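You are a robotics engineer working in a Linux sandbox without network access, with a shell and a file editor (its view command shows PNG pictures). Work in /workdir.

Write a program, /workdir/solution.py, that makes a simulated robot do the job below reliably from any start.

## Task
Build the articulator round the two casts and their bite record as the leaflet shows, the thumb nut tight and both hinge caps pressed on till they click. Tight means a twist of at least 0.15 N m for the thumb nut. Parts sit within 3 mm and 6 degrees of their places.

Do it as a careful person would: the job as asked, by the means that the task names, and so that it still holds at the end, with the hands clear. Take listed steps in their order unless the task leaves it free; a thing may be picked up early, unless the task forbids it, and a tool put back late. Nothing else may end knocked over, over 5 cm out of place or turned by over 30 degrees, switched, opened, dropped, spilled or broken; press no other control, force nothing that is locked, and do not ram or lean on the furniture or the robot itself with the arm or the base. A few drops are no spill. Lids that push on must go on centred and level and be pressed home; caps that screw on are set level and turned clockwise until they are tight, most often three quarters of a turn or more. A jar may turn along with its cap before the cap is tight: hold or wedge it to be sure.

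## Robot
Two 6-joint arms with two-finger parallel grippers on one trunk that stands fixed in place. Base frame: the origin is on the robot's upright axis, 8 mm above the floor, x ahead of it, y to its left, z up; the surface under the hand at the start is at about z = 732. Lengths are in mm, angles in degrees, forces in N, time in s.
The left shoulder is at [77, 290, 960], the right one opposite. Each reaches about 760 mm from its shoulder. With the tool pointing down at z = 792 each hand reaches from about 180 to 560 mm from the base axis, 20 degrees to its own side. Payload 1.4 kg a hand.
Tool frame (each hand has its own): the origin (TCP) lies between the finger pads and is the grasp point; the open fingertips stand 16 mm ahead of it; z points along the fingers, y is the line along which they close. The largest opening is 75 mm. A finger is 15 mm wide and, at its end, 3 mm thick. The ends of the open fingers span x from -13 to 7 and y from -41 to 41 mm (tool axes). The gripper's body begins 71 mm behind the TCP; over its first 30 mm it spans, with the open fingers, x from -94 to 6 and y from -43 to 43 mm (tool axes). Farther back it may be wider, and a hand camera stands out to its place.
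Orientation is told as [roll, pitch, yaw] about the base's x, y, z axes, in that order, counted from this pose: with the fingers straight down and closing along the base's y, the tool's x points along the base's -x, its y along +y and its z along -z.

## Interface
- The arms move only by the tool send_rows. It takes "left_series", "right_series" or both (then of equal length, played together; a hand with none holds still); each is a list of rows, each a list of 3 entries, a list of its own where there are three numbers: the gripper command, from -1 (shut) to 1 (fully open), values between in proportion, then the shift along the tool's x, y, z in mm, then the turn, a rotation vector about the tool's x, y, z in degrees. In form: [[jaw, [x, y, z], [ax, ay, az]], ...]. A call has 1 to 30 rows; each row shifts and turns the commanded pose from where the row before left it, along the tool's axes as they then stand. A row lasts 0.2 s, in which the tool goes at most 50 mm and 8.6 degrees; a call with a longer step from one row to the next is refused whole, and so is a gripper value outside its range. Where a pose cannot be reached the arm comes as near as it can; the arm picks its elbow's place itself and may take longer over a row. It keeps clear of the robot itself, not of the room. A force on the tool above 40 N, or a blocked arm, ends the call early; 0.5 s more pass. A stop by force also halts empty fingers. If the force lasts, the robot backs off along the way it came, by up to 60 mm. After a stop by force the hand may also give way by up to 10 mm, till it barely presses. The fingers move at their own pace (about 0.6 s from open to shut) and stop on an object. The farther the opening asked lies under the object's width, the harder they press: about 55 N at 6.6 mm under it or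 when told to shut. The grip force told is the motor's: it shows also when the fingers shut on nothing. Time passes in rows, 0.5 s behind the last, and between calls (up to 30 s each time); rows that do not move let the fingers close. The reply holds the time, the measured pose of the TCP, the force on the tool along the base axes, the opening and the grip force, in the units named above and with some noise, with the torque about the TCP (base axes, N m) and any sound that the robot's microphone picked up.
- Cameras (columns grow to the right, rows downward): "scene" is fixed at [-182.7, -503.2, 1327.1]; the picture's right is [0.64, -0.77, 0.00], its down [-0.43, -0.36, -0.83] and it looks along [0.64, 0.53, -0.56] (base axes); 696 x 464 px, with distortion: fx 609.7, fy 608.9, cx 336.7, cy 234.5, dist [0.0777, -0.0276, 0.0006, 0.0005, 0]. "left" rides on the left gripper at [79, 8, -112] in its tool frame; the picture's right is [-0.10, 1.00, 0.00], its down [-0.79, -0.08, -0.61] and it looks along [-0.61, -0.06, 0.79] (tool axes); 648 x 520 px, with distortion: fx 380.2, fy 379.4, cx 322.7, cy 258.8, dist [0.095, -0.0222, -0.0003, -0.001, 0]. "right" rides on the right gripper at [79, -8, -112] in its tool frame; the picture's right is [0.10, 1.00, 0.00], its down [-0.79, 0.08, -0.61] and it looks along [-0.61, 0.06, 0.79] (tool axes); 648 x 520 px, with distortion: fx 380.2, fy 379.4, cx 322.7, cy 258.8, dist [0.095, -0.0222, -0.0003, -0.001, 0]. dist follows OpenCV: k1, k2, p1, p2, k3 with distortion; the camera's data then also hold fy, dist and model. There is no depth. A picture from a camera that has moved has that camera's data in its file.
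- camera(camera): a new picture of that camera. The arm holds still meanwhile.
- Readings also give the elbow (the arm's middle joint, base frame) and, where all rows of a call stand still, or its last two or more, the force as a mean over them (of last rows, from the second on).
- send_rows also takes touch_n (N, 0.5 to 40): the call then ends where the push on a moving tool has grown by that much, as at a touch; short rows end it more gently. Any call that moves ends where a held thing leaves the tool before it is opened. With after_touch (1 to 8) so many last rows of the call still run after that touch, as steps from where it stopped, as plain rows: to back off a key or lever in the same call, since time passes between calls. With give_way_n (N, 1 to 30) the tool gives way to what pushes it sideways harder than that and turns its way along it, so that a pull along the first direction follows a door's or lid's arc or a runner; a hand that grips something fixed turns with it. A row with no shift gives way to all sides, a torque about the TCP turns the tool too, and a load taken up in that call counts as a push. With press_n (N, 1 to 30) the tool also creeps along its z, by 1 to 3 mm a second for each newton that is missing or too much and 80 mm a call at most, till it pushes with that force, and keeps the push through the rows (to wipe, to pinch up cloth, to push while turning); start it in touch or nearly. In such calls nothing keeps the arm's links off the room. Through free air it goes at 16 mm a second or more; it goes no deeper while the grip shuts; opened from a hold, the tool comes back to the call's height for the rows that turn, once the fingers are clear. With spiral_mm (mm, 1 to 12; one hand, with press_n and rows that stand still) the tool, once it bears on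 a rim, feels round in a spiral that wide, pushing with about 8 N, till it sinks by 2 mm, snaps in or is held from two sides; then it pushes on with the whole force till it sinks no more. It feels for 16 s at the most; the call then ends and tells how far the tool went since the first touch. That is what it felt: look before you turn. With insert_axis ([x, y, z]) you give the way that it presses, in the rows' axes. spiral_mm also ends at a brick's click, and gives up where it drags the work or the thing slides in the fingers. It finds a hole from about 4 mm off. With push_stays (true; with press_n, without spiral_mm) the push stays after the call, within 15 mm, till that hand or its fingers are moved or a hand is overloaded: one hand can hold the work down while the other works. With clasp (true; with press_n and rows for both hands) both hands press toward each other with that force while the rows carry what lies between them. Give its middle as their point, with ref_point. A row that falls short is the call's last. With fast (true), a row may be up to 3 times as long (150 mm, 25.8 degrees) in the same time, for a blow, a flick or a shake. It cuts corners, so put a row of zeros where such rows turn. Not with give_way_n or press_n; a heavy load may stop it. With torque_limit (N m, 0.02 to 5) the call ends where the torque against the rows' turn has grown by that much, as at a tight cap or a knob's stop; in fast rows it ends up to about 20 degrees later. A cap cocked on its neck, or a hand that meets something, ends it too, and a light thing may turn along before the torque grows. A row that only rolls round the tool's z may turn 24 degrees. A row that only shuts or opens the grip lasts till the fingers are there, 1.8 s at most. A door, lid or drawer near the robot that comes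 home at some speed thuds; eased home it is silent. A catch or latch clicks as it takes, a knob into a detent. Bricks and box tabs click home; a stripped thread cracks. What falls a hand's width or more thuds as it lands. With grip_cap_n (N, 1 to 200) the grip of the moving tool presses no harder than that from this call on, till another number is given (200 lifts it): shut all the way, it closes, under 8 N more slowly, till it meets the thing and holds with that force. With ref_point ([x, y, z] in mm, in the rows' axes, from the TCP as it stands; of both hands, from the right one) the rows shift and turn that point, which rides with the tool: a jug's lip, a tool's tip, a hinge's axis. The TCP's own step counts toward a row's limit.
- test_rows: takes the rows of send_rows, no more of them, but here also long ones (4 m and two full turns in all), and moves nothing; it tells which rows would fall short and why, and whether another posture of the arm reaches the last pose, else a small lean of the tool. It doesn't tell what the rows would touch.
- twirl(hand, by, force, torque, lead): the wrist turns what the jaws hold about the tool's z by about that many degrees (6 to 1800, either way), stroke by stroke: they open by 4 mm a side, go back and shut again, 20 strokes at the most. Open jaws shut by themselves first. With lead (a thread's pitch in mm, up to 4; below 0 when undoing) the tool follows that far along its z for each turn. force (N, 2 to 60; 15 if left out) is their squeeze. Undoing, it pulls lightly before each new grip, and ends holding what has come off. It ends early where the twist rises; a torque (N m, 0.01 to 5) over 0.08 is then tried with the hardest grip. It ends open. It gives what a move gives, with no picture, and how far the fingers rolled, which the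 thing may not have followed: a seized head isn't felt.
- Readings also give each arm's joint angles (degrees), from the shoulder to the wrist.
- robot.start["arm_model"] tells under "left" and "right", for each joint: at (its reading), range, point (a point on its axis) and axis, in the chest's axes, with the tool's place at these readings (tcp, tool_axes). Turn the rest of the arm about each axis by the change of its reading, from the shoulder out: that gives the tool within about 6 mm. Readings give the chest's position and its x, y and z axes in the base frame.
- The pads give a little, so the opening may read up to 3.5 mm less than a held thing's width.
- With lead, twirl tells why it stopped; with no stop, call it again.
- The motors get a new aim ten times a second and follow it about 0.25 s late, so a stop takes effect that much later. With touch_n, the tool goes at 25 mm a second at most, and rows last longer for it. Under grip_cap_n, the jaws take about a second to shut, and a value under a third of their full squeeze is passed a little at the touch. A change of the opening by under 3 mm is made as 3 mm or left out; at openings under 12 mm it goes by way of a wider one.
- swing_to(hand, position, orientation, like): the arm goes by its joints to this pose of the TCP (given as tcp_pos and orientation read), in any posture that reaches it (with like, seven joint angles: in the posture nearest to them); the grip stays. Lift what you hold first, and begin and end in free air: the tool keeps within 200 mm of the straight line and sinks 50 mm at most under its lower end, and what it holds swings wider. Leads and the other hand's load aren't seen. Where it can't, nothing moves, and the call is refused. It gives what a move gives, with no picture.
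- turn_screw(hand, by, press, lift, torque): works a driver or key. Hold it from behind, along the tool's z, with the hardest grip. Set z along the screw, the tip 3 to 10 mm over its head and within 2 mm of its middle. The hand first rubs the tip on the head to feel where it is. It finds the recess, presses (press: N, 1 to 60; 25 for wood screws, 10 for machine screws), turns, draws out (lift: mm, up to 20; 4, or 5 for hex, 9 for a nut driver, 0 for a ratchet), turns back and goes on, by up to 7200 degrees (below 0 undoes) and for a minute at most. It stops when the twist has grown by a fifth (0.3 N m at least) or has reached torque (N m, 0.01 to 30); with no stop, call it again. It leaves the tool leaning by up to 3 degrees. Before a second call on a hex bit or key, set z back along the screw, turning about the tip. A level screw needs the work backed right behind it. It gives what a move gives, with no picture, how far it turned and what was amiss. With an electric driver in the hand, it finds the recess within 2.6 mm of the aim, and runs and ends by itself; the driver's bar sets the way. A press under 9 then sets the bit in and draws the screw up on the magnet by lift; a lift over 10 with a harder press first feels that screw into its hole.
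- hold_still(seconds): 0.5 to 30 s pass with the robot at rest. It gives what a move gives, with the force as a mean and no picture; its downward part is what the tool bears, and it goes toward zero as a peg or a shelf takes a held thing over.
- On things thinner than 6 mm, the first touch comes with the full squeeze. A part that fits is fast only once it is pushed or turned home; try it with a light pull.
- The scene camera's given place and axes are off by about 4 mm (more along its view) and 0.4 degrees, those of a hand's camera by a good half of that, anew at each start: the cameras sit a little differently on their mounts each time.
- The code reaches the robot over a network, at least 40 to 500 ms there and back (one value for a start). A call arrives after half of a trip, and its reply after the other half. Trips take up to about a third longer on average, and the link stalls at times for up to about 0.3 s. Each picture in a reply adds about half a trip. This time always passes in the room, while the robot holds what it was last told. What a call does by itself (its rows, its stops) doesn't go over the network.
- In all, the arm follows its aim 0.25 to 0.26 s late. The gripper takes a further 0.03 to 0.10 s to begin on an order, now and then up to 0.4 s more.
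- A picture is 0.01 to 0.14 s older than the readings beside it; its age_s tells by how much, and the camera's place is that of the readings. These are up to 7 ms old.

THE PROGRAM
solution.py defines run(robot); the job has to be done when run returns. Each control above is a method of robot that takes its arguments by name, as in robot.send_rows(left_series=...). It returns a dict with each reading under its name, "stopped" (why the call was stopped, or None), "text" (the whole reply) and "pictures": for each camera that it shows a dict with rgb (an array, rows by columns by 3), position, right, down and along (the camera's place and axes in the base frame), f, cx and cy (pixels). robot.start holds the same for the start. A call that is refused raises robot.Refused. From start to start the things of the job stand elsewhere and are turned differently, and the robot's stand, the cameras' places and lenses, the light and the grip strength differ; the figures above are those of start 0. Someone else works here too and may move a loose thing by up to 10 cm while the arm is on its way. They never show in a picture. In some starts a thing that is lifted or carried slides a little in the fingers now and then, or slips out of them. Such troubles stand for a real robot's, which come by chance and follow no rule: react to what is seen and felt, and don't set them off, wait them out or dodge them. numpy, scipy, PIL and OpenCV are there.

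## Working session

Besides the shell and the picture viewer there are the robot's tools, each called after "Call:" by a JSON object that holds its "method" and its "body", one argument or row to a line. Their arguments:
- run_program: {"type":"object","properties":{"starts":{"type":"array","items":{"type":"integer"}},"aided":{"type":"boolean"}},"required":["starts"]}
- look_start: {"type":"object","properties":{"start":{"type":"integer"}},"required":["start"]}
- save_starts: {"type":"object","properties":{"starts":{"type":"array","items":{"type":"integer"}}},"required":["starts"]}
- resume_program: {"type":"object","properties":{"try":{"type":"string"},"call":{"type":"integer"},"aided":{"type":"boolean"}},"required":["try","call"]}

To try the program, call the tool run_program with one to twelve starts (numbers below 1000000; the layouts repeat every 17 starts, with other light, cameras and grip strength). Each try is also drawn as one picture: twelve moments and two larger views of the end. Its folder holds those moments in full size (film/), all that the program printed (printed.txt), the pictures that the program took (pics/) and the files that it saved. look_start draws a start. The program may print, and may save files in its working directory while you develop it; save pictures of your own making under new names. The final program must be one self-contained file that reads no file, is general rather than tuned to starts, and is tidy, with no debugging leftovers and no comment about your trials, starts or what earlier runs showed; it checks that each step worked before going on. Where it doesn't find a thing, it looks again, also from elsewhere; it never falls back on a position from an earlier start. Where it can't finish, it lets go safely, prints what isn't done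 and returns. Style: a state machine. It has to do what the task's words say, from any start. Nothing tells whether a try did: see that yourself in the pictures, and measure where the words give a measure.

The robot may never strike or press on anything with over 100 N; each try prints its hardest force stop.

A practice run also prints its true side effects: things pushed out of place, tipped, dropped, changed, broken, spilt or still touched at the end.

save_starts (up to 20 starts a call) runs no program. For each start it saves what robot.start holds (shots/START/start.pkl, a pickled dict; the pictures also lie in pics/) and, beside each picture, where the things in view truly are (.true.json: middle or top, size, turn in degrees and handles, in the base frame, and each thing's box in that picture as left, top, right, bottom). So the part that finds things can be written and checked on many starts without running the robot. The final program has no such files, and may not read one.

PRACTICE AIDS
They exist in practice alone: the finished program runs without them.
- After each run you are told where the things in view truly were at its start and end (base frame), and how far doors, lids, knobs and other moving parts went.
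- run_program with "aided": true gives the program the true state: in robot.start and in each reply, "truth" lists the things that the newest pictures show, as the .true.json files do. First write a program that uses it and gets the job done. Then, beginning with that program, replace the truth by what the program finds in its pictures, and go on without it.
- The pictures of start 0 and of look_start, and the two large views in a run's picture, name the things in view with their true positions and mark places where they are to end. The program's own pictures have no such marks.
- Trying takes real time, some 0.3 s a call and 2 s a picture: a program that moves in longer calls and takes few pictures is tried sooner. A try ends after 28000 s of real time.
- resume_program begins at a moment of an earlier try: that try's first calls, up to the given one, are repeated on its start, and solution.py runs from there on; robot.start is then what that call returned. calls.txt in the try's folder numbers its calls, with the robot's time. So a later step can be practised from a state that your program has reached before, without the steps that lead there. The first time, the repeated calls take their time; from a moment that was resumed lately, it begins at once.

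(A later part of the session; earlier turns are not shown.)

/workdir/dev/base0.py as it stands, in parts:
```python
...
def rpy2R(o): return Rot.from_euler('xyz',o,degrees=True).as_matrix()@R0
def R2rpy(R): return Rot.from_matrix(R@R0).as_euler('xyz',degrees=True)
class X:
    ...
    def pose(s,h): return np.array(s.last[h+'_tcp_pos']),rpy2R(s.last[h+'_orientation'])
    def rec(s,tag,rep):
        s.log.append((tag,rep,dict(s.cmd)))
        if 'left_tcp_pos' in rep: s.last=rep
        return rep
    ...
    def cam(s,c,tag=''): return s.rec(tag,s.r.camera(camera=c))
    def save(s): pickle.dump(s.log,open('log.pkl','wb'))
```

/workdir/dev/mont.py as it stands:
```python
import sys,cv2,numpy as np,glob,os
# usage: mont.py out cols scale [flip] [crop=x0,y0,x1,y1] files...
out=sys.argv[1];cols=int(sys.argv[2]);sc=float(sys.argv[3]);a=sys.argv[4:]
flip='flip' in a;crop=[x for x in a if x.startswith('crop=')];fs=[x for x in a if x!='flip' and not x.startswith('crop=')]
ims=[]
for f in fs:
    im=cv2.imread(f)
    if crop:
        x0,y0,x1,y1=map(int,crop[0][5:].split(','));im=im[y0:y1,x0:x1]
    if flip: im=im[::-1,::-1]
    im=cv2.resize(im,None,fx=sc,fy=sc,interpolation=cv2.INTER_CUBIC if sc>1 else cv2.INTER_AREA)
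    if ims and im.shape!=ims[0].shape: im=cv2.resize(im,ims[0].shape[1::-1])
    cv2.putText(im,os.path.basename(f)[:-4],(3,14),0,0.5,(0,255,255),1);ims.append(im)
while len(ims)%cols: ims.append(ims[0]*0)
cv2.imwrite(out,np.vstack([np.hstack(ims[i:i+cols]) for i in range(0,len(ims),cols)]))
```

```bash
cd /workdir; cut -c1-260 runs/004_start0/printed.txt | head -30 | sed 's/  */ /g'; grep -n "reach" runs/004_start0/printed.txt | cut -c1-20; python3 - <<'E'
import pickle
L=pickle.load(open('runs/004_start0/log.pkl','rb'))
print([(i,t) for i,(t,r,c) in enumerate(L) if r['pictures']])
E
ls runs/004_start0/pics/*.png | xargs -n1 basename | tr '\n' ' '
```

```text
 right want [ 300. -280. 1000.] [0. 0. 0.] d [ 2.2 -2.3 -1.8] [-0.5 -0.3 -0.4] [2.1, 0.3, 1.2] 75.0 None 2.0 
leaf left want [636.8 245. 965. ] [ 0. -35. 0.] d [ 0.4 -1.9 15.5] [-0.4 -1.7 0.6] [0.2, 0.3, 0.0] 75.0 None 4.8 
leaf left want [636.8 145. 965. ] [ 0. -35. 0.] d [-0.5 50.5 8.6] [-0.6 -1.4 -1. ] [-4.2, -0.3, -0.1] 75.0 None 5.9 {'left hand out of reach, approached as far as the arm can': "row 2 (row 2: the arm can't take that pose from this posture; short by 21.0 m
leaf left want [636.8 45. 965. ] [ 0. -35. -10.] d [ -1.3 147.8 7.4] [-0.4 -1.2 9.1] [-2.9, 0.6, 0.3] 75.0 None 6.8 {'left hand out of reach, approached as far as the arm can': "row 1 (row 1: the arm can't take that pose from this posture; short by 22.0 
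leaf left want [636.8 -55. 965. ] [ 0. -35. -10.] d [ -2.2 242.1 7.5] [-0.7 -1.2 9. ] [-3.0, 2.4, 0.0] 75.0 None 7.7 {'left hand out of reach, approached as far as the arm can': "row 1 (row 1: the arm can't take that pose from this posture; short by 29.0 
leaf left want [599.7 -55. 895. ] [ 0. -20. -10.] d [-1.000e-01 2.398e+02 4.400e+00] [-0. -2. 9.1] [-0.5, 0.4, 0.4] 75.0 None 9.2 
leaf left want [599.7 45. 895. ] [ 0. -20. -10.] d [-23.8 235.2 -16.8] [0.5 1.6 9.8] [5.7, -0.7, 0.2] 75.0 None 10.9 
leaf left want [599.7 145. 895. ] [ 0. -20. 0.] d [-38.3 232.4 -15.5] [0.4 1.6 9.5] [1.5, 0.1, -1.2] 75.0 None 12.6 
leaf left want [599.7 245. 895. ] [ 0. -20. 0.] d [-49.4 232.4 3.4] [ 0.5 -1.1 9.6] [-4.0, -0.6, -1.0] 75.0 None 14.2 
leaf left want [562.6 245. 825. ] [ 0. -20. 0.] d [-54.6 220.9 -13.4] [-0.1 1.7 9.2] [2.1, 1.3, 0.0] 75.0 None 15.7 
leaf left want [562.6 145. 825. ] [ 0. -20. 0.] d [-37.2 222.2 -12.8] [-0.4 1.7 8.2] [3.8, 0.3, -1.1] 75.0 None 17.4 
leaf left want [562.6 45. 825. ] [ 0. -20. -10.] d [-20.2 224.8 -1.3] [-0.3 -0.3 8.5] [-3.1, -0.1, -0.1] 75.0 None 19.2 
leaf left want [562.6 -55. 825. ] [ 0. -20. -10.] d [ -4. 224.1 3.6] [-0.7 -1. 8.4] [-4.5, 1.8, 0.6] 75.0 None 20.9 
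 left want [400. 100. 920.] [0. 0. 0.] d [-22.8 201.4 -8.2] [0.6 0. 9.2] [2.9, 0.1, 0.2] 75.0 None 23.4 
frame left want [352. 94. 796.] [0. 0. 0.] d [-23.3 195.3 0.7] [ 0.4 -0.4 8.7] [1.1, -0.2, 0.2] 75.0 None 25.1 
frame left want [402. 94. 796.] [0. 0. 0.] d [-24.4 198.8 -0.5] [ 0.4 -0.9 9. ] [-2.5, 0.0, 0.3] 75.0 None 26.6 
frame left want [462. 94. 796.] [0. 0. 0.] d [-25.1 210.3 2.8] [ 0.4 -1.1 9. ] [-3.3, 0.2, 0.4] 75.0 None 28.1 
frame left want [462. 94. 866.] [0. 0. 0.] d [-28.9 209.9 -9.5] [0.6 0.8 9. ] [-0.3, -0.2, -0.5] 75.0 None 29.6 
yellow lower cast left want [255. 137. 862.] [ 0. 0. -100.] d [-24.8 178.5 -2.4] [ 0.6 0.1 10. ] [2.3, 0.7, -0.5] 75.0 None 33.4 
yellow lower cast left want [258.9 159.2 802. ] [ 0. 0. -100.] d [-36.3 173.5 11.6] [-0.7 0.4 9.5] [0.0, -1.6, 0.9] 75.0 None 34.4 {'left hand out of reach, approached as far as the arm can': "row 2 (row 2: the arm would meet the robot's body; short by
yellow lower cast left want [239.1 152.9 802. ] [ 0. 0. -45.] d [-14.6 179.8 10.1] [ -0.2 0.3 -43.6] [-0.6, 0.1, 1.0] 75.0 None 35.3 {'left hand out of reach, approached as far as the arm can': "row 1 (row 1: the arm would meet the robot's body; short by
yellow lower cast left want [232.8 133.1 802. ] [ 0. 0. 10.] d [ -7.8 199.1 9.9] [ 0.1 0.3 -97.7] [0.3, 0.2, 0.4] 75.0 None 36.2 {'left hand out of reach, approached as far as the arm can': "row 1 (row 1: the arm would meet the robot's body; short by 3.0
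yellow lower cast left want [247.3 115.9 802. ] [ 0. 0. 70.] d [-22.3 216.3 9.9] [ 1.000e-01 3.000e-01 -1.577e+02] [0.4, -0.6, 0.5] 75.0 None 37.1 {'left hand out of reach, approached as far as the arm can': "row 1 (row 1: the arm would meet the robot's bo
yellow lower cast left want [255. 137. 862.] [0. 0. 0.] d [-29.9 195. -48.7] [ -0.1 0.3 -90.2] [1.5, -0.2, -0.2] 75.0 None 38.2 {'left hand out of reach, approached as far as the arm can': "row 1 (row 1: the arm would meet the robot's body; short by 4.0 mm 
green upper cast left want [317. 241. 881.] [ 0. 0. -100.] d [-58.7 66.2 -60.8] [ 0.1 0.3 -26.2] [-1.6, 0.7, -1.1] 75.0 None 40.0 {'left hand out of reach, approached as far as the arm can': 'row 6 (row 6: joint 6 at its end (1 is at the shoulder); sh
green upper cast left want [321.5 266.7 821. ] [ 0. 0. -100.] d [-61. 40.3 -8.2] [ -0.5 0. -26.8] [-1.0, -0.3, 0.8] 75.0 None 40.8 {'left hand out of reach, approached as far as the arm can': 'row 1 (row 1: joint 6 at its end (1 is at the shoulder);
green upper cast left want [298.5 259.5 821. ] [ 0. 0. -45.] d [-62. 50.7 -10. ] [ -0.5 0.5 -27.9] [-1.3, -0.1, 1.2] 75.0 None 43.3 
green upper cast left want [291.3 236.5 821. ] [ 0. 0. 10.] d [-72.8 57. -10.7] [ 0.1 0.8 -28. ] [-1.6, -0.1, 0.3] 75.0 None 45.8 
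green upper cast left want [308.1 216.5 821. ] [ 0. 0. 70.] d [-77.1 51.1 -10.2] [ 0.4 -0.1 -28.1] [1.9, -1.6, -0.2] 75.0 None 48.5 
green upper cast left want [317. 241. 881.] [0. 0. 0.] d [-72.3 44.6 -13.7] [ -0.1 1. -26.2] [-0.6, 0.3, -1.6] 75.0 None 51.4 
3:leaf left want [63
4:leaf left want [63
5:leaf left want [63
20:yellow lower cast
21:yellow lower cast
22:yellow lower cast
23:yellow lower cast
24:yellow lower cast
25:green upper cast 
26:green upper cast 
31:incisal table lef
32:incisal table lef
49: left want [ 300.
72:fork post right w
77:fork post right w
79:incisal pin right
83:incisal pin right
[(0, 'start'), (3, 'leaf'), (5, 'leaf'), (7, 'leaf'), (9, 'leaf'), (11, 'leaf'), (13, 'leaf'), (15, 'leaf'), (17, 'leaf'), (19, 'leaf'), (21, 'leaf'), (23, 'leaf'), (25, 'leaf'), (28, 'frame'), (30, 'frame'), (32, 'frame'), (34, 'frame'), (37, 'yellow lower cast'), (39, 'yellow lower cast'), (41, 'yellow lower cast'), (43, 'yellow lower cast'), (47, 'green upper cast'), (49, 'green upper cast'), (51, 'green upper cast'), (53, 'green upper cast'), (57, 'incisal table'), (59, 'incisal table'), (61, 'incisal table'), (63, 'incisal table'), (67, 'bite record'), (69, 'bite record'), (71, 'bite record'), (73, 'bite record'), (77, 'mounting plate'), (79, 'mounting plate'), (81, 'mounting plate'), (83, 'mounting plate'), (89, 'thumb nut'), (91, 'thumb nut'), (93, 'thumb nut'), (95, 'thumb nut'), (100, 'articulator arm'), (102, 'articulator arm'), (104, 'articulator arm'), (106, 'articulator arm'), (111, 'hinge cap'), (113, 'hinge cap'), (115, 'hinge cap'), (117, 'hinge cap'), (122, 'fork post'), (124, 'fork post'), (126, 'fork post'), (128, 'fork post'), (133, 'incisal pin'), (135, 'incisal pin'), (137, 'incisal pin'), (139, 'incisal pin'), (142, 'stand'), (144, 'stand'), (146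, 'stand')]
000_left.png 000_right.png 000_scene.png 003_left.png 006_left.png 008_left.png 010_left.png 012_left.png 014_left.png 017_left.png 019_left.png 021_left.png 024_left.png 026_left.png 028_left.png 032_left.png 034_left.png 036_left.png 039_left.png 042_left.png 045_left.png 047_left.png 049_left.png 054_left.png 056_left.png 059_left.png 061_left.png 066_left.png 069_left.png 071_left.png 074_left.png 079_left.png 081_left.png 084_left.png 086_left.png 091_left.png 094_left.png 096_left.png 099_left.png 106_right.png 109_right.png 111_right.png 113_right.png 119_right.png 122_right.png 124_right.png 126_right.png 132_right.png 135_right.png 137_right.png 139_right.png 145_right.png 147_right.png 150_right.png 152_right.png 158_right.png 160_right.png 162_right.png 165_right.png 168_right.png 170_right.png 172_right.png 
```

```bash
cd /workdir; cat > /tmp/k.py <<'E'
import pickle,numpy as np,sys
sys.path.insert(0,'dev')
from base0 import *
from scipy.optimize import least_squares
L=pickle.load(open('runs/004_start0/log.pkl','rb'))
def Rx(a):c,s=np.cos(a),np.sin(a);return np.array([[1,0,0],[0,c,-s],[0,s,c]])
def Ry(a):c,s=np.cos(a),np.sin(a);return np.array([[c,0,s],[0,1,0],[-s,0,c]])
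def Rz(a):c,s=np.cos(a),np.sin(a);return np.array([[c,-s,0],[s,c,0],[0,0,1]])
def fk(q,sg,P):
    q=np.radians(q)
    R=Rz(-sg*q[0]); p=np.array([P[7],P[8]*sg,P[9]])+R@[P[0],0,0]
    R=R@Ry(q[1]); p=p+R@[0,0,P[1]]
    R=R@Ry(q[2]); p=p+R@[-P[3],0,P[2]]
    R=R@Ry(q[3]); p=p+R@[P[10],0,P[4]]
    R=R@Rx(-sg*(q[4]-np.pi/2))@Rz(-sg*q[5]); p=p+R@[P[6],0,P[5]]
    return p,R
D=[]
for t,r,c in L:
    if 'left_tcp_pos' in r:
        for h,sg in(('left',1),('right',-1)):
            D.append((np.delete(r[h+'_joint angles'],2),sg,np.array(r[h+'_tcp_pos']),rpy2R(r[h+'_orientation'])))
def res(P):
    o=[]
    for q,sg,p,R in D:
        a,B=fk(q,sg,P); o+=list(a-p)+list(Rot.from_matrix(B@R.T).as_rotvec(degrees=True))
    return np.array(o)
P=[20,264,245,60,74,166,44.6,60,300,960,0]
print(res(P).reshape(-1,6).std(0))
s=least_squares(res,P);print(s.x.round(2),s.fun.reshape(-1,6).std(0))
for s in range(17):
    d=pickle.load(open(f'shots/{s}/start.pkl','rb'))
    print(s,[(fk(np.delete(d[h+'_joint angles'],2),sg,P)[0]-d[h+'_tcp_pos']).round(1) for h,sg in(('left',1),('right',-1))],d['arm_model']['left']['point'][0],[ (rpy2R(d[h+'_orientation']).T@(d['pictures'][h]['position']-d[h+'_tcp_pos'])).round(1) for h in('left','right')],d['pictures']['left']['cx'],d['pictures']['right']['dist'][:2])
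E
python3 /tmp/k.py; grep -o "(row [0-9]*: [^;]*;" runs/004_start0/printed.txt | cut -d: -f2 | sort | uniq -c; python3 - <<'E'
import pickle
L=pickle.load(open('/workdir/runs/004_start0/log.pkl','rb'))
for t,r,c in L:
    for k in r:
        if 'reach' in k:
            h=k.split()[0];print(h,r[h+'_joint angles'],r[h+'_tcp_pos'],r[k][14:60])
E
```

```text
[0.29458514 0.32653654 0.1994321  0.04689102 0.05143487 0.04021625]
[1.9780e+01 2.6410e+02 2.4517e+02 6.0050e+01 7.4080e+01 1.6617e+02
 4.4000e+01 6.0090e+01 2.9995e+02 9.5995e+02 7.0000e-02] [0.18808768 0.15698273 0.16278973 0.04689102 0.05143487 0.04021625]
0 [array([-0.6, -0. ,  0.4]), array([-0.4,  0.1,  0.5])] [60.0, 300.0, -40.9] [array([  79.4,    7.4, -111.5]), array([  78.2,   -7. , -112.1])] 322.7 [ 0.095  -0.0222]
1 [array([-0.7,  0.4,  0.1]), array([-0.8,  0.2,  0.2])] [60.0, 300.0, -40.9] [array([  79.4,    7. , -111.6]), array([  78.3,   -7. , -111.9])] 322.7 [ 0.095  -0.0222]
2 [array([-0.6,  0.2,  0. ]), array([-0.8, -0. ,  0. ])] [60.0, 300.0, -40.9] [array([  79.4,    7.1, -111.4]), array([  78.4,   -6.8, -112.1])] 322.7 [ 0.095  -0.0222]
3 [array([-1.1, -0.2,  0.4]), array([-0.5, -0. ,  0.4])] [60.0, 300.0, -40.9] [array([  79.5,    6.8, -111.6]), array([  78.2,   -7.1, -111.9])] 322.7 [ 0.095  -0.0222]
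4 [array([-0.7, -0.1,  0.2]), array([-0.7, -0.3,  0.4])] [60.0, 300.0, -40.9] [array([  79.4,    7.3, -111.4]), array([  78.5,   -7. , -111.9])] 322.7 [ 0.095  -0.0222]
5 [array([-0.5,  0. ,  0.2]), array([-0.6,  0.3,  0.5])] [60.0, 300.0, -40.9] [array([  79.4,    7.2, -111.4]), array([  78.3,   -7. , -111.9])] 322.7 [ 0.095  -0.0222]
6 [array([-0.8,  0. ,  0.4]), array([-0.3,  0.1,  0.2])] [60.0, 300.0, -40.9] [array([  79.3,    7. , -112. ]), array([  78.2,   -6.8, -111.8])] 322.7 [ 0.095  -0.0222]
7 [array([-0.5,  0.1,  0.3]), array([-0.5, -0.3,  0.3])] [60.0, 300.0, -40.9] [array([  79.2,    7.4, -111.4]), array([  78.4,   -6.9, -112. ])] 322.7 [ 0.095  -0.0222]
8 [array([-0.5, -0. ,  0.1]), array([-0.7,  0. ,  0.6])] [60.0, 300.0, -40.9] [array([  79.4,    7.1, -111.6]), array([  78.6,   -6.8, -112.1])] 322.7 [ 0.095  -0.0222]
9 [array([-0.6,  0.3,  0.5]), array([-0.2,  0.1,  0.3])] [60.0, 300.0, -40.9] [array([  79.3,    7.4, -111.3]), array([  78.3,   -6.8, -111.9])] 322.7 [ 0.095  -0.0222]
10 [array([-0.6,  0.1,  0.4]), array([-0.7,  0.1, -0.2])] [60.0, 300.0, -40.9] [array([  79.3,    7.4, -111.4]), array([  78.4,   -6.5, -111.9])] 322.7 [ 0.095  -0.0222]
11 [array([-0.9,  0.1,  0.1]), array([-0.6, -0. ,  0.1])] [60.0, 300.0, -40.9] [array([  79. ,    7.3, -111.7]), array([  78.2,   -6.9, -111.9])] 322.7 [ 0.095  -0.0222]
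12 [array([-0.8,  0.2,  0.4]), array([-0.9,  0.4,  0.3])] [60.0, 300.0, -40.9] [array([  79.5,    7.4, -111.6]), array([  78.6,   -6.8, -112. ])] 322.7 [ 0.095  -0.0222]
13 [array([-0.6,  0.3,  0.1]), array([-0.6, -0.3,  0.3])] [60.0, 300.0, -40.9] [array([  79.4,    7.2, -111.4]), array([  78.5,   -6.9, -111.9])] 322.7 [ 0.095  -0.0222]
14 [array([-0.5, -0.2,  0.5]), array([-0.3,  0. ,  0.5])] [60.0, 300.0, -40.9] [array([  79.3,    7.2, -111.1]), array([  78.3,   -6.8, -111.8])] 322.7 [ 0.095  -0.0222]
15 [array([-0.4,  0.1,  0.5]), array([-0.7,  0.1,  0.3])] [60.0, 300.0, -40.9] [array([  79.1,    7.1, -111.6]), array([  78.1,   -6.7, -112.1])] 322.7 [ 0.095  -0.0222]
16 [array([-0.6,  0.2, -0. ]), array([-0.9, -0.2,  0.1])] [60.0, 300.0, -40.9] [array([  79.3,    7.5, -111.4]), array([  78.5,   -6.9, -111.9])] 322.7 [ 0.095  -0.0222]
      4  joint 4 at its end (1 is at the shoulder);
      5  joint 6 at its end (1 is at the shoulder);
      3  the arm can't take that pose from this posture;
      5  the arm would meet the robot's body;
left [11.2, 59.7, 0.0, 20.7, 63.5, 95.5, 8.3] [636.3, 195.5, 973.6] the arm can't take that pose from this posture
left [11.6, 60.5, 0.0, 19.3, 64.5, 95.8, 8.6] [635.5, 192.8, 972.4] the arm can't take that pose from this posture
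left [12.1, 60.7, 0.0, 18.8, 64.7, 95.9, 9.0] [634.6, 187.1, 972.5] the arm can't take that pose from this posture
left [4.3, -9.5, 0.0, 154.6, 35.6, 90.3, -86.2] [222.6, 332.7, 813.6] the arm would meet the robot's body; short by 
left [4.2, -8.9, 0.0, 154.6, 34.5, 90.3, -84.3] [224.5, 332.7, 812.1] the arm would meet the robot's body; short by 
left [4.2, -8.9, 0.0, 154.6, 34.1, 90.3, -83.5] [225.0, 332.2, 811.9] the arm would meet the robot's body; short by 
left [4.2, -8.9, 0.0, 154.6, 34.1, 90.3, -83.5] [225.0, 332.2, 811.9] the arm would meet the robot's body; short by 
left [4.4, -9.4, 0.0, 154.7, 34.8, 90.3, -85.7] [225.1, 332.0, 813.3] the arm would meet the robot's body; short by 
left [9.5, -9.0, 0.0, 152.2, 36.5, 90.2, -116.7] [258.3, 307.2, 820.2] joint 6 at its end (1 is at the shoulder); sho
left [9.4, -6.2, 0.0, 152.1, 34.6, 90.2, -117.3] [260.5, 307.0, 812.8] joint 6 at its end (1 is at the shoulder); sho
left [-1.1, -3.5, 0.0, 137.7, 46.3, 90.5, -116.0] [297.7, 345.4, 855.3] : joint 6 at its end (1 is at the shoulder); s
left [-1.4, -2.7, 0.0, 138.5, 43.9, 90.5, -117.1] [301.5, 346.5, 850.2] joint 6 at its end (1 is at the shoulder); sho
left [4.8, -5.4, 0.0, 97.8, 87.0, 90.8, -10.6] [261.9, 293.3, 1032.0] joint 4 at its end (1 is at the shoulder); sho
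right [9.7, 50.1, 0.0, 41.6, 86.8, 90.3, 59.4] [500.5, -187.3, 941.1] joint 4 at its end (1 is at the shoulder); sho
right [15.2, 55.8, 0.0, 35.8, 86.6, 90.3, -20.9] [500.0, -197.8, 920.2] joint 4 at its end (1 is at the shoulder); sho
right [6.4, 58.5, 0.0, 31.8, 87.8, 90.3, 22.5] [513.6, -233.2, 915.3] joint 4 at its end (1 is at the shoulder); sho
right [9.3, 46.6, 0.0, 71.5, 62.7, 90.5, -116.5] [533.0, -264.0, 838.7] joint 6 at its end (1 is at the shoulder); sho
```

```bash
cd /workdir; cat >> dev/base0.py <<'E'
def Rx(a):c,s=np.cos(np.radians(a)),np.sin(np.radians(a));return np.array([[1,0,0],[0,c,-s],[0,s,c]])
def Ry(a):c,s=np.cos(np.radians(a)),np.sin(np.radians(a));return np.array([[c,0,s],[0,1,0],[-s,0,c]])
def Rz(a):c,s=np.cos(np.radians(a)),np.sin(np.radians(a));return np.array([[c,-s,0],[s,c,0],[0,0,1]])
SG={'left':1,'right':-1}
def fk(h,q):
    sg=SG[h]
    R=Rz(-sg*q[0]); p=np.array([60,300*sg,960.])+R@[20,0,0]
    R=R@Ry(q[1]); p=p+R@[0,0,264]
    R=R@Ry(q[2]); p=p+R@[-60,0,245]
    R=R@Ry(q[3]); p=p+R@[0,0,74]
    R=R@Rx(-sg*(q[4]-90))@Rz(-sg*q[5]); p=p+R@[44,0,166.3]
    return p,R
LO=np.array([-140,-20,24,-84,8,-112]);HI=np.array([160,112,150,84,172,112])
def ik(h,p,R):
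    sg=SG[h];W=p-R@[44,0,166.3]-[60,300*sg,960]
    ph=np.degrees(np.arctan2(W[1],W[0]));M=Rz(ph).T@R
    a=np.degrees(np.arcsin(-M[1,2]));s=np.arctan2(M[0,2],M[2,2])%(2*np.pi);b=np.degrees(np.arctan2(M[1,0],M[1,1]))
    r=np.hypot(W[0],W[1])-20-74*np.sin(s);z=W[2]-74*np.cos(s);L=np.hypot(245,60)
    c=(r*r+z*z-264**2-L*L)/(2*264*L)
    if abs(c)>1: return None
    e=np.arccos(c);q2=np.degrees(np.arctan2(r,z)-np.arctan2(L*np.sin(e),264+L*c));q3=np.degrees(e+np.arctan2(60,245))
    q=np.array([-sg*ph,q2,q3,np.degrees(s)-q2-q3,90-sg*a,-sg*b])
    return q if (q>LO).all() and (q<HI).all() else None
def jgo(s,h,p,o,tag='',still=1,**k):
    p=np.array(p,float); R=rpy2R(o) if np.ndim(o)==1 else o
    q1=ik(h,p,R)
    if q1 is None or (p+R@[79,0,-112])[0]<195:
        print('skip',tag,p.round(),R2rpy(R).round()); return None
    q0=ik(h,*s.cmd[h])
    if q0 is None: q0=np.delete(s.last[h+'_joint angles'],2)
    for n in range(1,80):
        P=[s.cmd[h]]+[fk(h,q0+(q1-q0)*i/n) for i in range(1,n+1)]
        rows=[[s.jaw[h],(A.T@(b-a)).tolist(),Rot.from_matrix(A.T@B).as_rotvec(degrees=True).tolist()] for (a,A),(b,B) in zip(P,P[1:])]
        if all(np.linalg.norm(r[1])<45 and np.linalg.norm(r[2])<8.4 for r in rows): break
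    rows+=[[s.jaw[h],[0,0,0],[0,0,0]]]*still
    s.cmd[h]=(p,R)
    for i in range(0,len(rows),30):
        rep=s.rec(tag,s.r.send_rows(**{h+'_series':rows[i:i+30]},**k))
        if 'reach' in rep['text'] or rep['stopped']:
            print(tag,rep['stopped'],[v for k,v in rep.items() if 'reach' in k]); s.cmd[h]=s.pose(h); return rep
    return rep
X.jgo=jgo
E
cat dev/base0.py > solution.py; cat >> solution.py <<'E'
def run(robot):
    x=X(robot)
    T={}
    for t in robot.start['truth']: T.setdefault(t['name'],[]).append(np.array(t['centre']))
    x.jgo('right',[330,-280,980],[0,-10,0])
    def look(h,p,yaws,tilts,name):
        for t in tilts:
            for y in yaws:
                if ik(h,np.array(p,float),rpy2R([0,-t,y])) is not None:
                    if x.jgo(h,p,[0,-t,y],name): x.cam(h,name)
                    return
        print('no',name,p)
    for z in (960,890,820):
        xx=556+(z-732)*0.53-45
        for y in ((245,145,45,-55) if z!=890 else (-55,45,145,245)):
            look('left',[xx,y,z+5],(0,-15,-30),(20,30,40,50,60),'leaf')
    x.jgo('left',[400,100,900],[0,0,0])
    def orbit(h,name,c,dz,yaws,tilts=(0,10,20,30)):
        for yaw in yaws:
            u=np.array([np.cos(np.radians(yaw)),np.sin(np.radians(yaw)),0])
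            look(h,c+[0,0,dz]-u*(dz*0.45),[yaw],tilts,name)
    f=T['articulator frame'][0]
    for dx in (-50,0,60):
        look('left',f+[dx,0,50],[0],[0],'frame')
    look('left',f+[60,0,120],[0],[0,10],'frame')
    look('left',f+[30,0,80],[0],[-15,-10,-5],'frame')
    orbit('left','frame',f,80,(-110,-60,30,60))
    for n,dz in (('green upper cast',58),('incisal table',60),('bite record',40),('mounting plate',40)):
        x.jgo('left',x.cmd['left'][0]*[1,1,0]+[0,0,870],x.cmd['left'][1],n)
        x.jgo('left',T[n][0]*[1,1,0]+[0,0,860],[0,0,-90],n)
        orbit('left',n,T[n][0],dz,(-90,-45,10,70))
    x.jgo('left',[400,200,900],[0,0,-90])
    orbit('left','yellow',T['yellow lower cast'][0],52,(-130,-90,-60))
    look('left',T['yellow lower cast'][0]+[40,0,50],[0],[-15],'yellow')
    x.jgo('left',[400,200,900],[0,0,0])
    x.jgo('left',[330,300,960],[0,-10,0])
    for n,dz in (('thumb nut',35),('articulator arm',40),('hinge cap',35),('fork post',85),('incisal pin',85)):
        x.jgo('right',x.cmd['right'][0]*[1,1,0]+[0,0,900],[0,-20,0],n)
        x.jgo('right',T[n][0]*[1,1,0]+[0,0,900],[0,-20,0],n)
        orbit('right',n,T[n][0],dz,(-50,0,50,100))
    x.jgo('right',[420,-200,930],[0,-30,0],'stand')
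    look('right',[420,-200,900],[0],[30],'stand')
    look('right',[480,-205,850],[0],[50],'stand')
    look('right',[490,-205,880],[0],[70],'stand')
    look('right',[490,-205,810],[0],[50],'stand')
    x.jgo('right',[420,-200,950],[0,-30,0],'stand')
    # side views of the other hand
    x.jgo('left',[400,120,900],[0,0,0])
    for p in ([400,20,930],[420,-60,990],[420,-140,1050]):
        look('right',p,[90,80,70],[55,45,35],'finger')
    x.jaw['left']=-1;x.jgo('left',[400,120,900],[0,0,0],still=4)
    look('right',[400,20,930],[90,80,70],[55,45,35],'finger')
    x.jaw['left']=-0.3;x.jgo('left',[400,140,900],[0,0,-90],still=4)
    x.cam('right','finger')
    x.save()
E
```

```text
(no output)
```

Call:
{"method": "run_program", "body": {
  "starts": [0],
  "aided": true
}}

```text
start 0: the program ran to its end; ended at 198 s after 161 calls; force stops 0; side effects: none; picture: runs/005_start0/film.png
truly, at the start (base frame, mm): incisal table middle [336.0, 327.0, 743.0], turned -77.0 degrees; mounting plate middle [498.0, 230.0, 742.0], turned -176.0 degrees; yellow lower cast middle [255.0, 137.0, 752.0], turned 17.0 degrees; bite record middle [508.0, 323.0, 738.0], turned 77.0 degrees; green upper cast middle [317.0, 241.0, 763.0], turned -35.0 degrees; fork post middle [555.0, -164.0, 799.0], turned -102.0 degrees; fork post middle [534.0, -262.0, 799.0], turned -102.0 degrees; articulator arm middle [400.0, -92.0, 738.0], turned -83.0 degrees; incisal pin middle [545.0, -215.0, 795.0], turned -102.0 degrees; hinge cap middle [350.0, -237.0, 740.0], turned 122.0 degrees; hinge cap middle [283.0, -275.0, 740.0], turned 169.0 degrees; thumb nut middle [278.0, -18.0, 739.0], turned 134.0 degrees; articulator frame middle [402.0, 94.0, 746.0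], turned -90.0 degrees; post stand middle [545.0, -213.0, 747.0], turned -102.0 degrees; articulator leaflet middle [653.0, 95.0, 865.0], turned -90.0 degrees
truly, at the end (base frame, mm): incisal table middle [336.0, 327.0, 743.0], turned -77.0 degrees; mounting plate middle [498.0, 230.0, 742.0], turned -176.0 degrees; yellow lower cast middle [255.0, 137.0, 752.0], turned 17.0 degrees; bite record middle [508.0, 323.0, 738.0], turned 77.0 degrees; green upper cast middle [317.0, 241.0, 763.0], turned -35.0 degrees; fork post middle [555.0, -164.0, 799.0], turned -102.0 degrees; fork post middle [534.0, -262.0, 799.0], turned -102.0 degrees; articulator arm middle [400.0, -92.0, 738.0], turned -83.0 degrees; incisal pin middle [545.0, -215.0, 795.0], turned -102.0 degrees; hinge cap middle [350.0, -237.0, 740.0], turned 122.0 degrees; hinge cap middle [283.0, -275.0, 740.0], turned 169.0 degrees; thumb nut middle [278.0, -18.0, 739.0], turned 134.0 degrees; articulator frame middle [402.0, 94.0, 746.0], turned -90.0 degrees; articulator leaflet middle [653.0, 95.0, 865.0], turned -90.0 degrees; post stand middle [545.0, -213.0, 747.0], turned -102.0 degrees
skip thumb nut [278. -18. 900.] [  0. -20.   0.]
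skip thumb nut [262. -18. 774.] [0. 0. 0.]
skip articulator arm [281. -34. 900.] [  0. -20.   0.]
no fork post [ 561.6420428  -201.66889655  884.        ]
```

```bash
cd /workdir; mkdir -p ex5; python3 - <<'E'
import pickle,cv2
L=pickle.load(open('runs/005_start0/log.pkl','rb'))
for i,(t,r,c) in enumerate(L):
    for h,p in r['pictures'].items():
        cv2.imwrite(f'ex5/{t.split()[0][:5]}{t.split()[-1][:3]}_{i:03d}{h[0]}.png',p['rgb'][...,::-1])
E
ls ex5 | tr '\n' ' '; python3 dev/mont.py /tmp/m.png 3 1.3 flip crop=90,0,560,250 ex5/leaf*
```

```text
articarm_105r.png articarm_107r.png articarm_109r.png articarm_111r.png biterec_068l.png biterec_070l.png biterec_072l.png biterec_074l.png fingefin_152r.png fingefin_154r.png fingefin_156r.png fingefin_159r.png fingefin_161r.png forkpos_125r.png forkpos_127r.png forkpos_129r.png framefra_028l.png framefra_030l.png framefra_032l.png framefra_034l.png framefra_036l.png framefra_038l.png framefra_040l.png framefra_042l.png framefra_044l.png greencas_048l.png greencas_050l.png greencas_052l.png greencas_054l.png hingecap_115r.png hingecap_117r.png hingecap_119r.png hingecap_121r.png incispin_133r.png incispin_135r.png incispin_137r.png incispin_139r.png incistab_058l.png incistab_060l.png incistab_062l.png incistab_064l.png leaflea_003l.png leaflea_005l.png leaflea_007l.png leaflea_009l.png leaflea_011l.png leaflea_013l.png leaflea_015l.png leaflea_017l.png leaflea_019l.png leaflea_021l.png leaflea_023l.png leaflea_025l.png mountpla_078l.png mountpla_080l.png mountpla_082l.png mountpla_084l.png standsta_142r.png standsta_144r.png standsta_146r.png standsta_148r.png startsta_000l.png startsta_000r.png startsta_000s.png thumbnut_098r.png thumbnut_100r.png thumbnut_102r.png yelloyel_087l.png yelloyel_089l.png yelloyel_091l.png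 yelloyel_093l.png 
```

View /tmp/m.png

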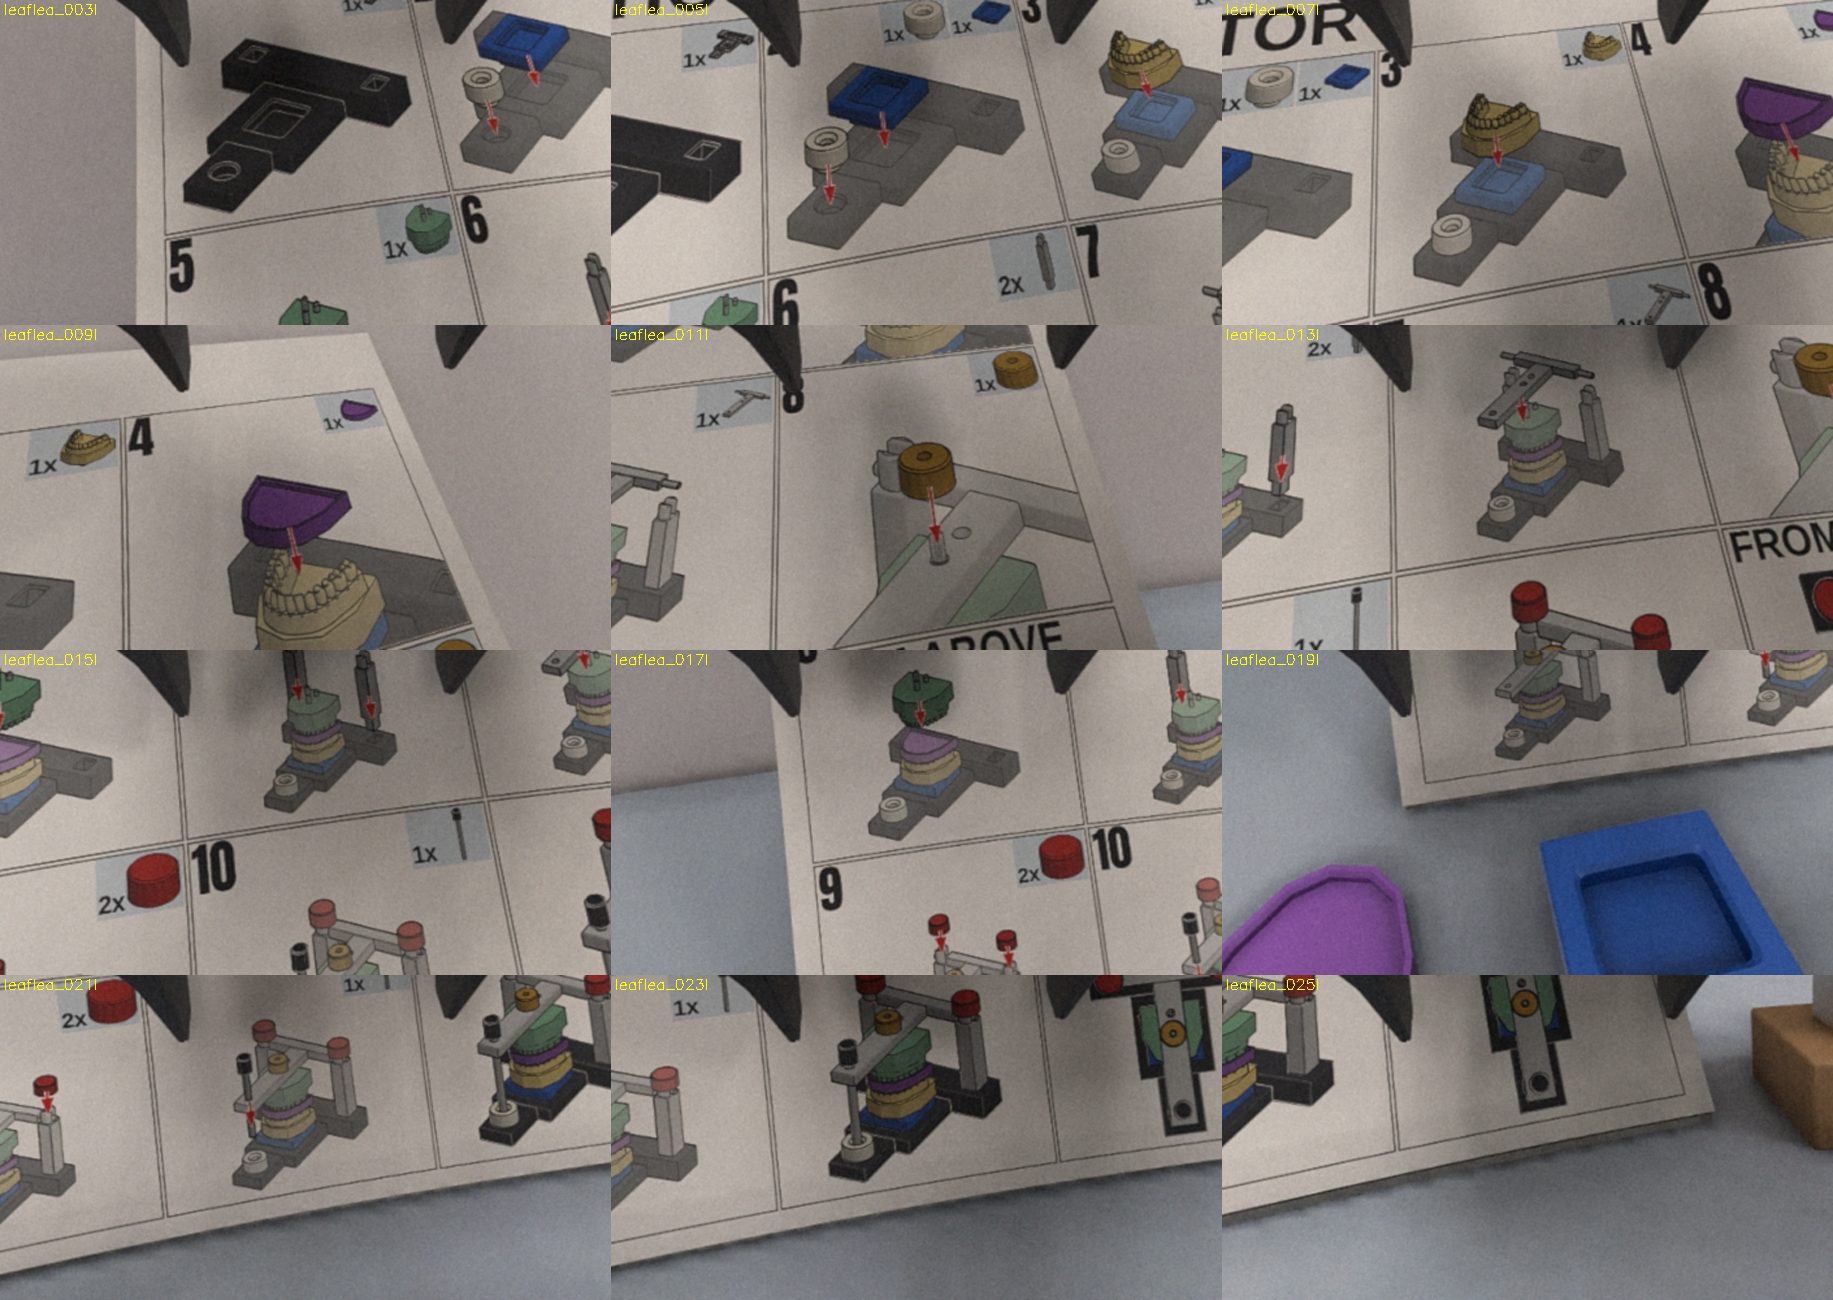

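```bash
cd /workdir; sed -i "s/^    if flip: im=im\[::-1,::-1\]/    if flip: im=im[::-1,::-1]\n    if os.environ.get('G'): im=(255*(im\/255.)**float(os.environ['G'])).astype(np.uint8)/" dev/mont.py; G=0.6 python3 dev/mont.py /tmp/m.png 3 1.2 flip crop=60,0,580,330 ex5/frame*;  python3 dev/mont.py /tmp/m2.png 4 1.5 flip crop=170,0,470,230 ex5/green* ex5/yello* ex5/bite* ex5/mount*
```

```text
(no output)
```

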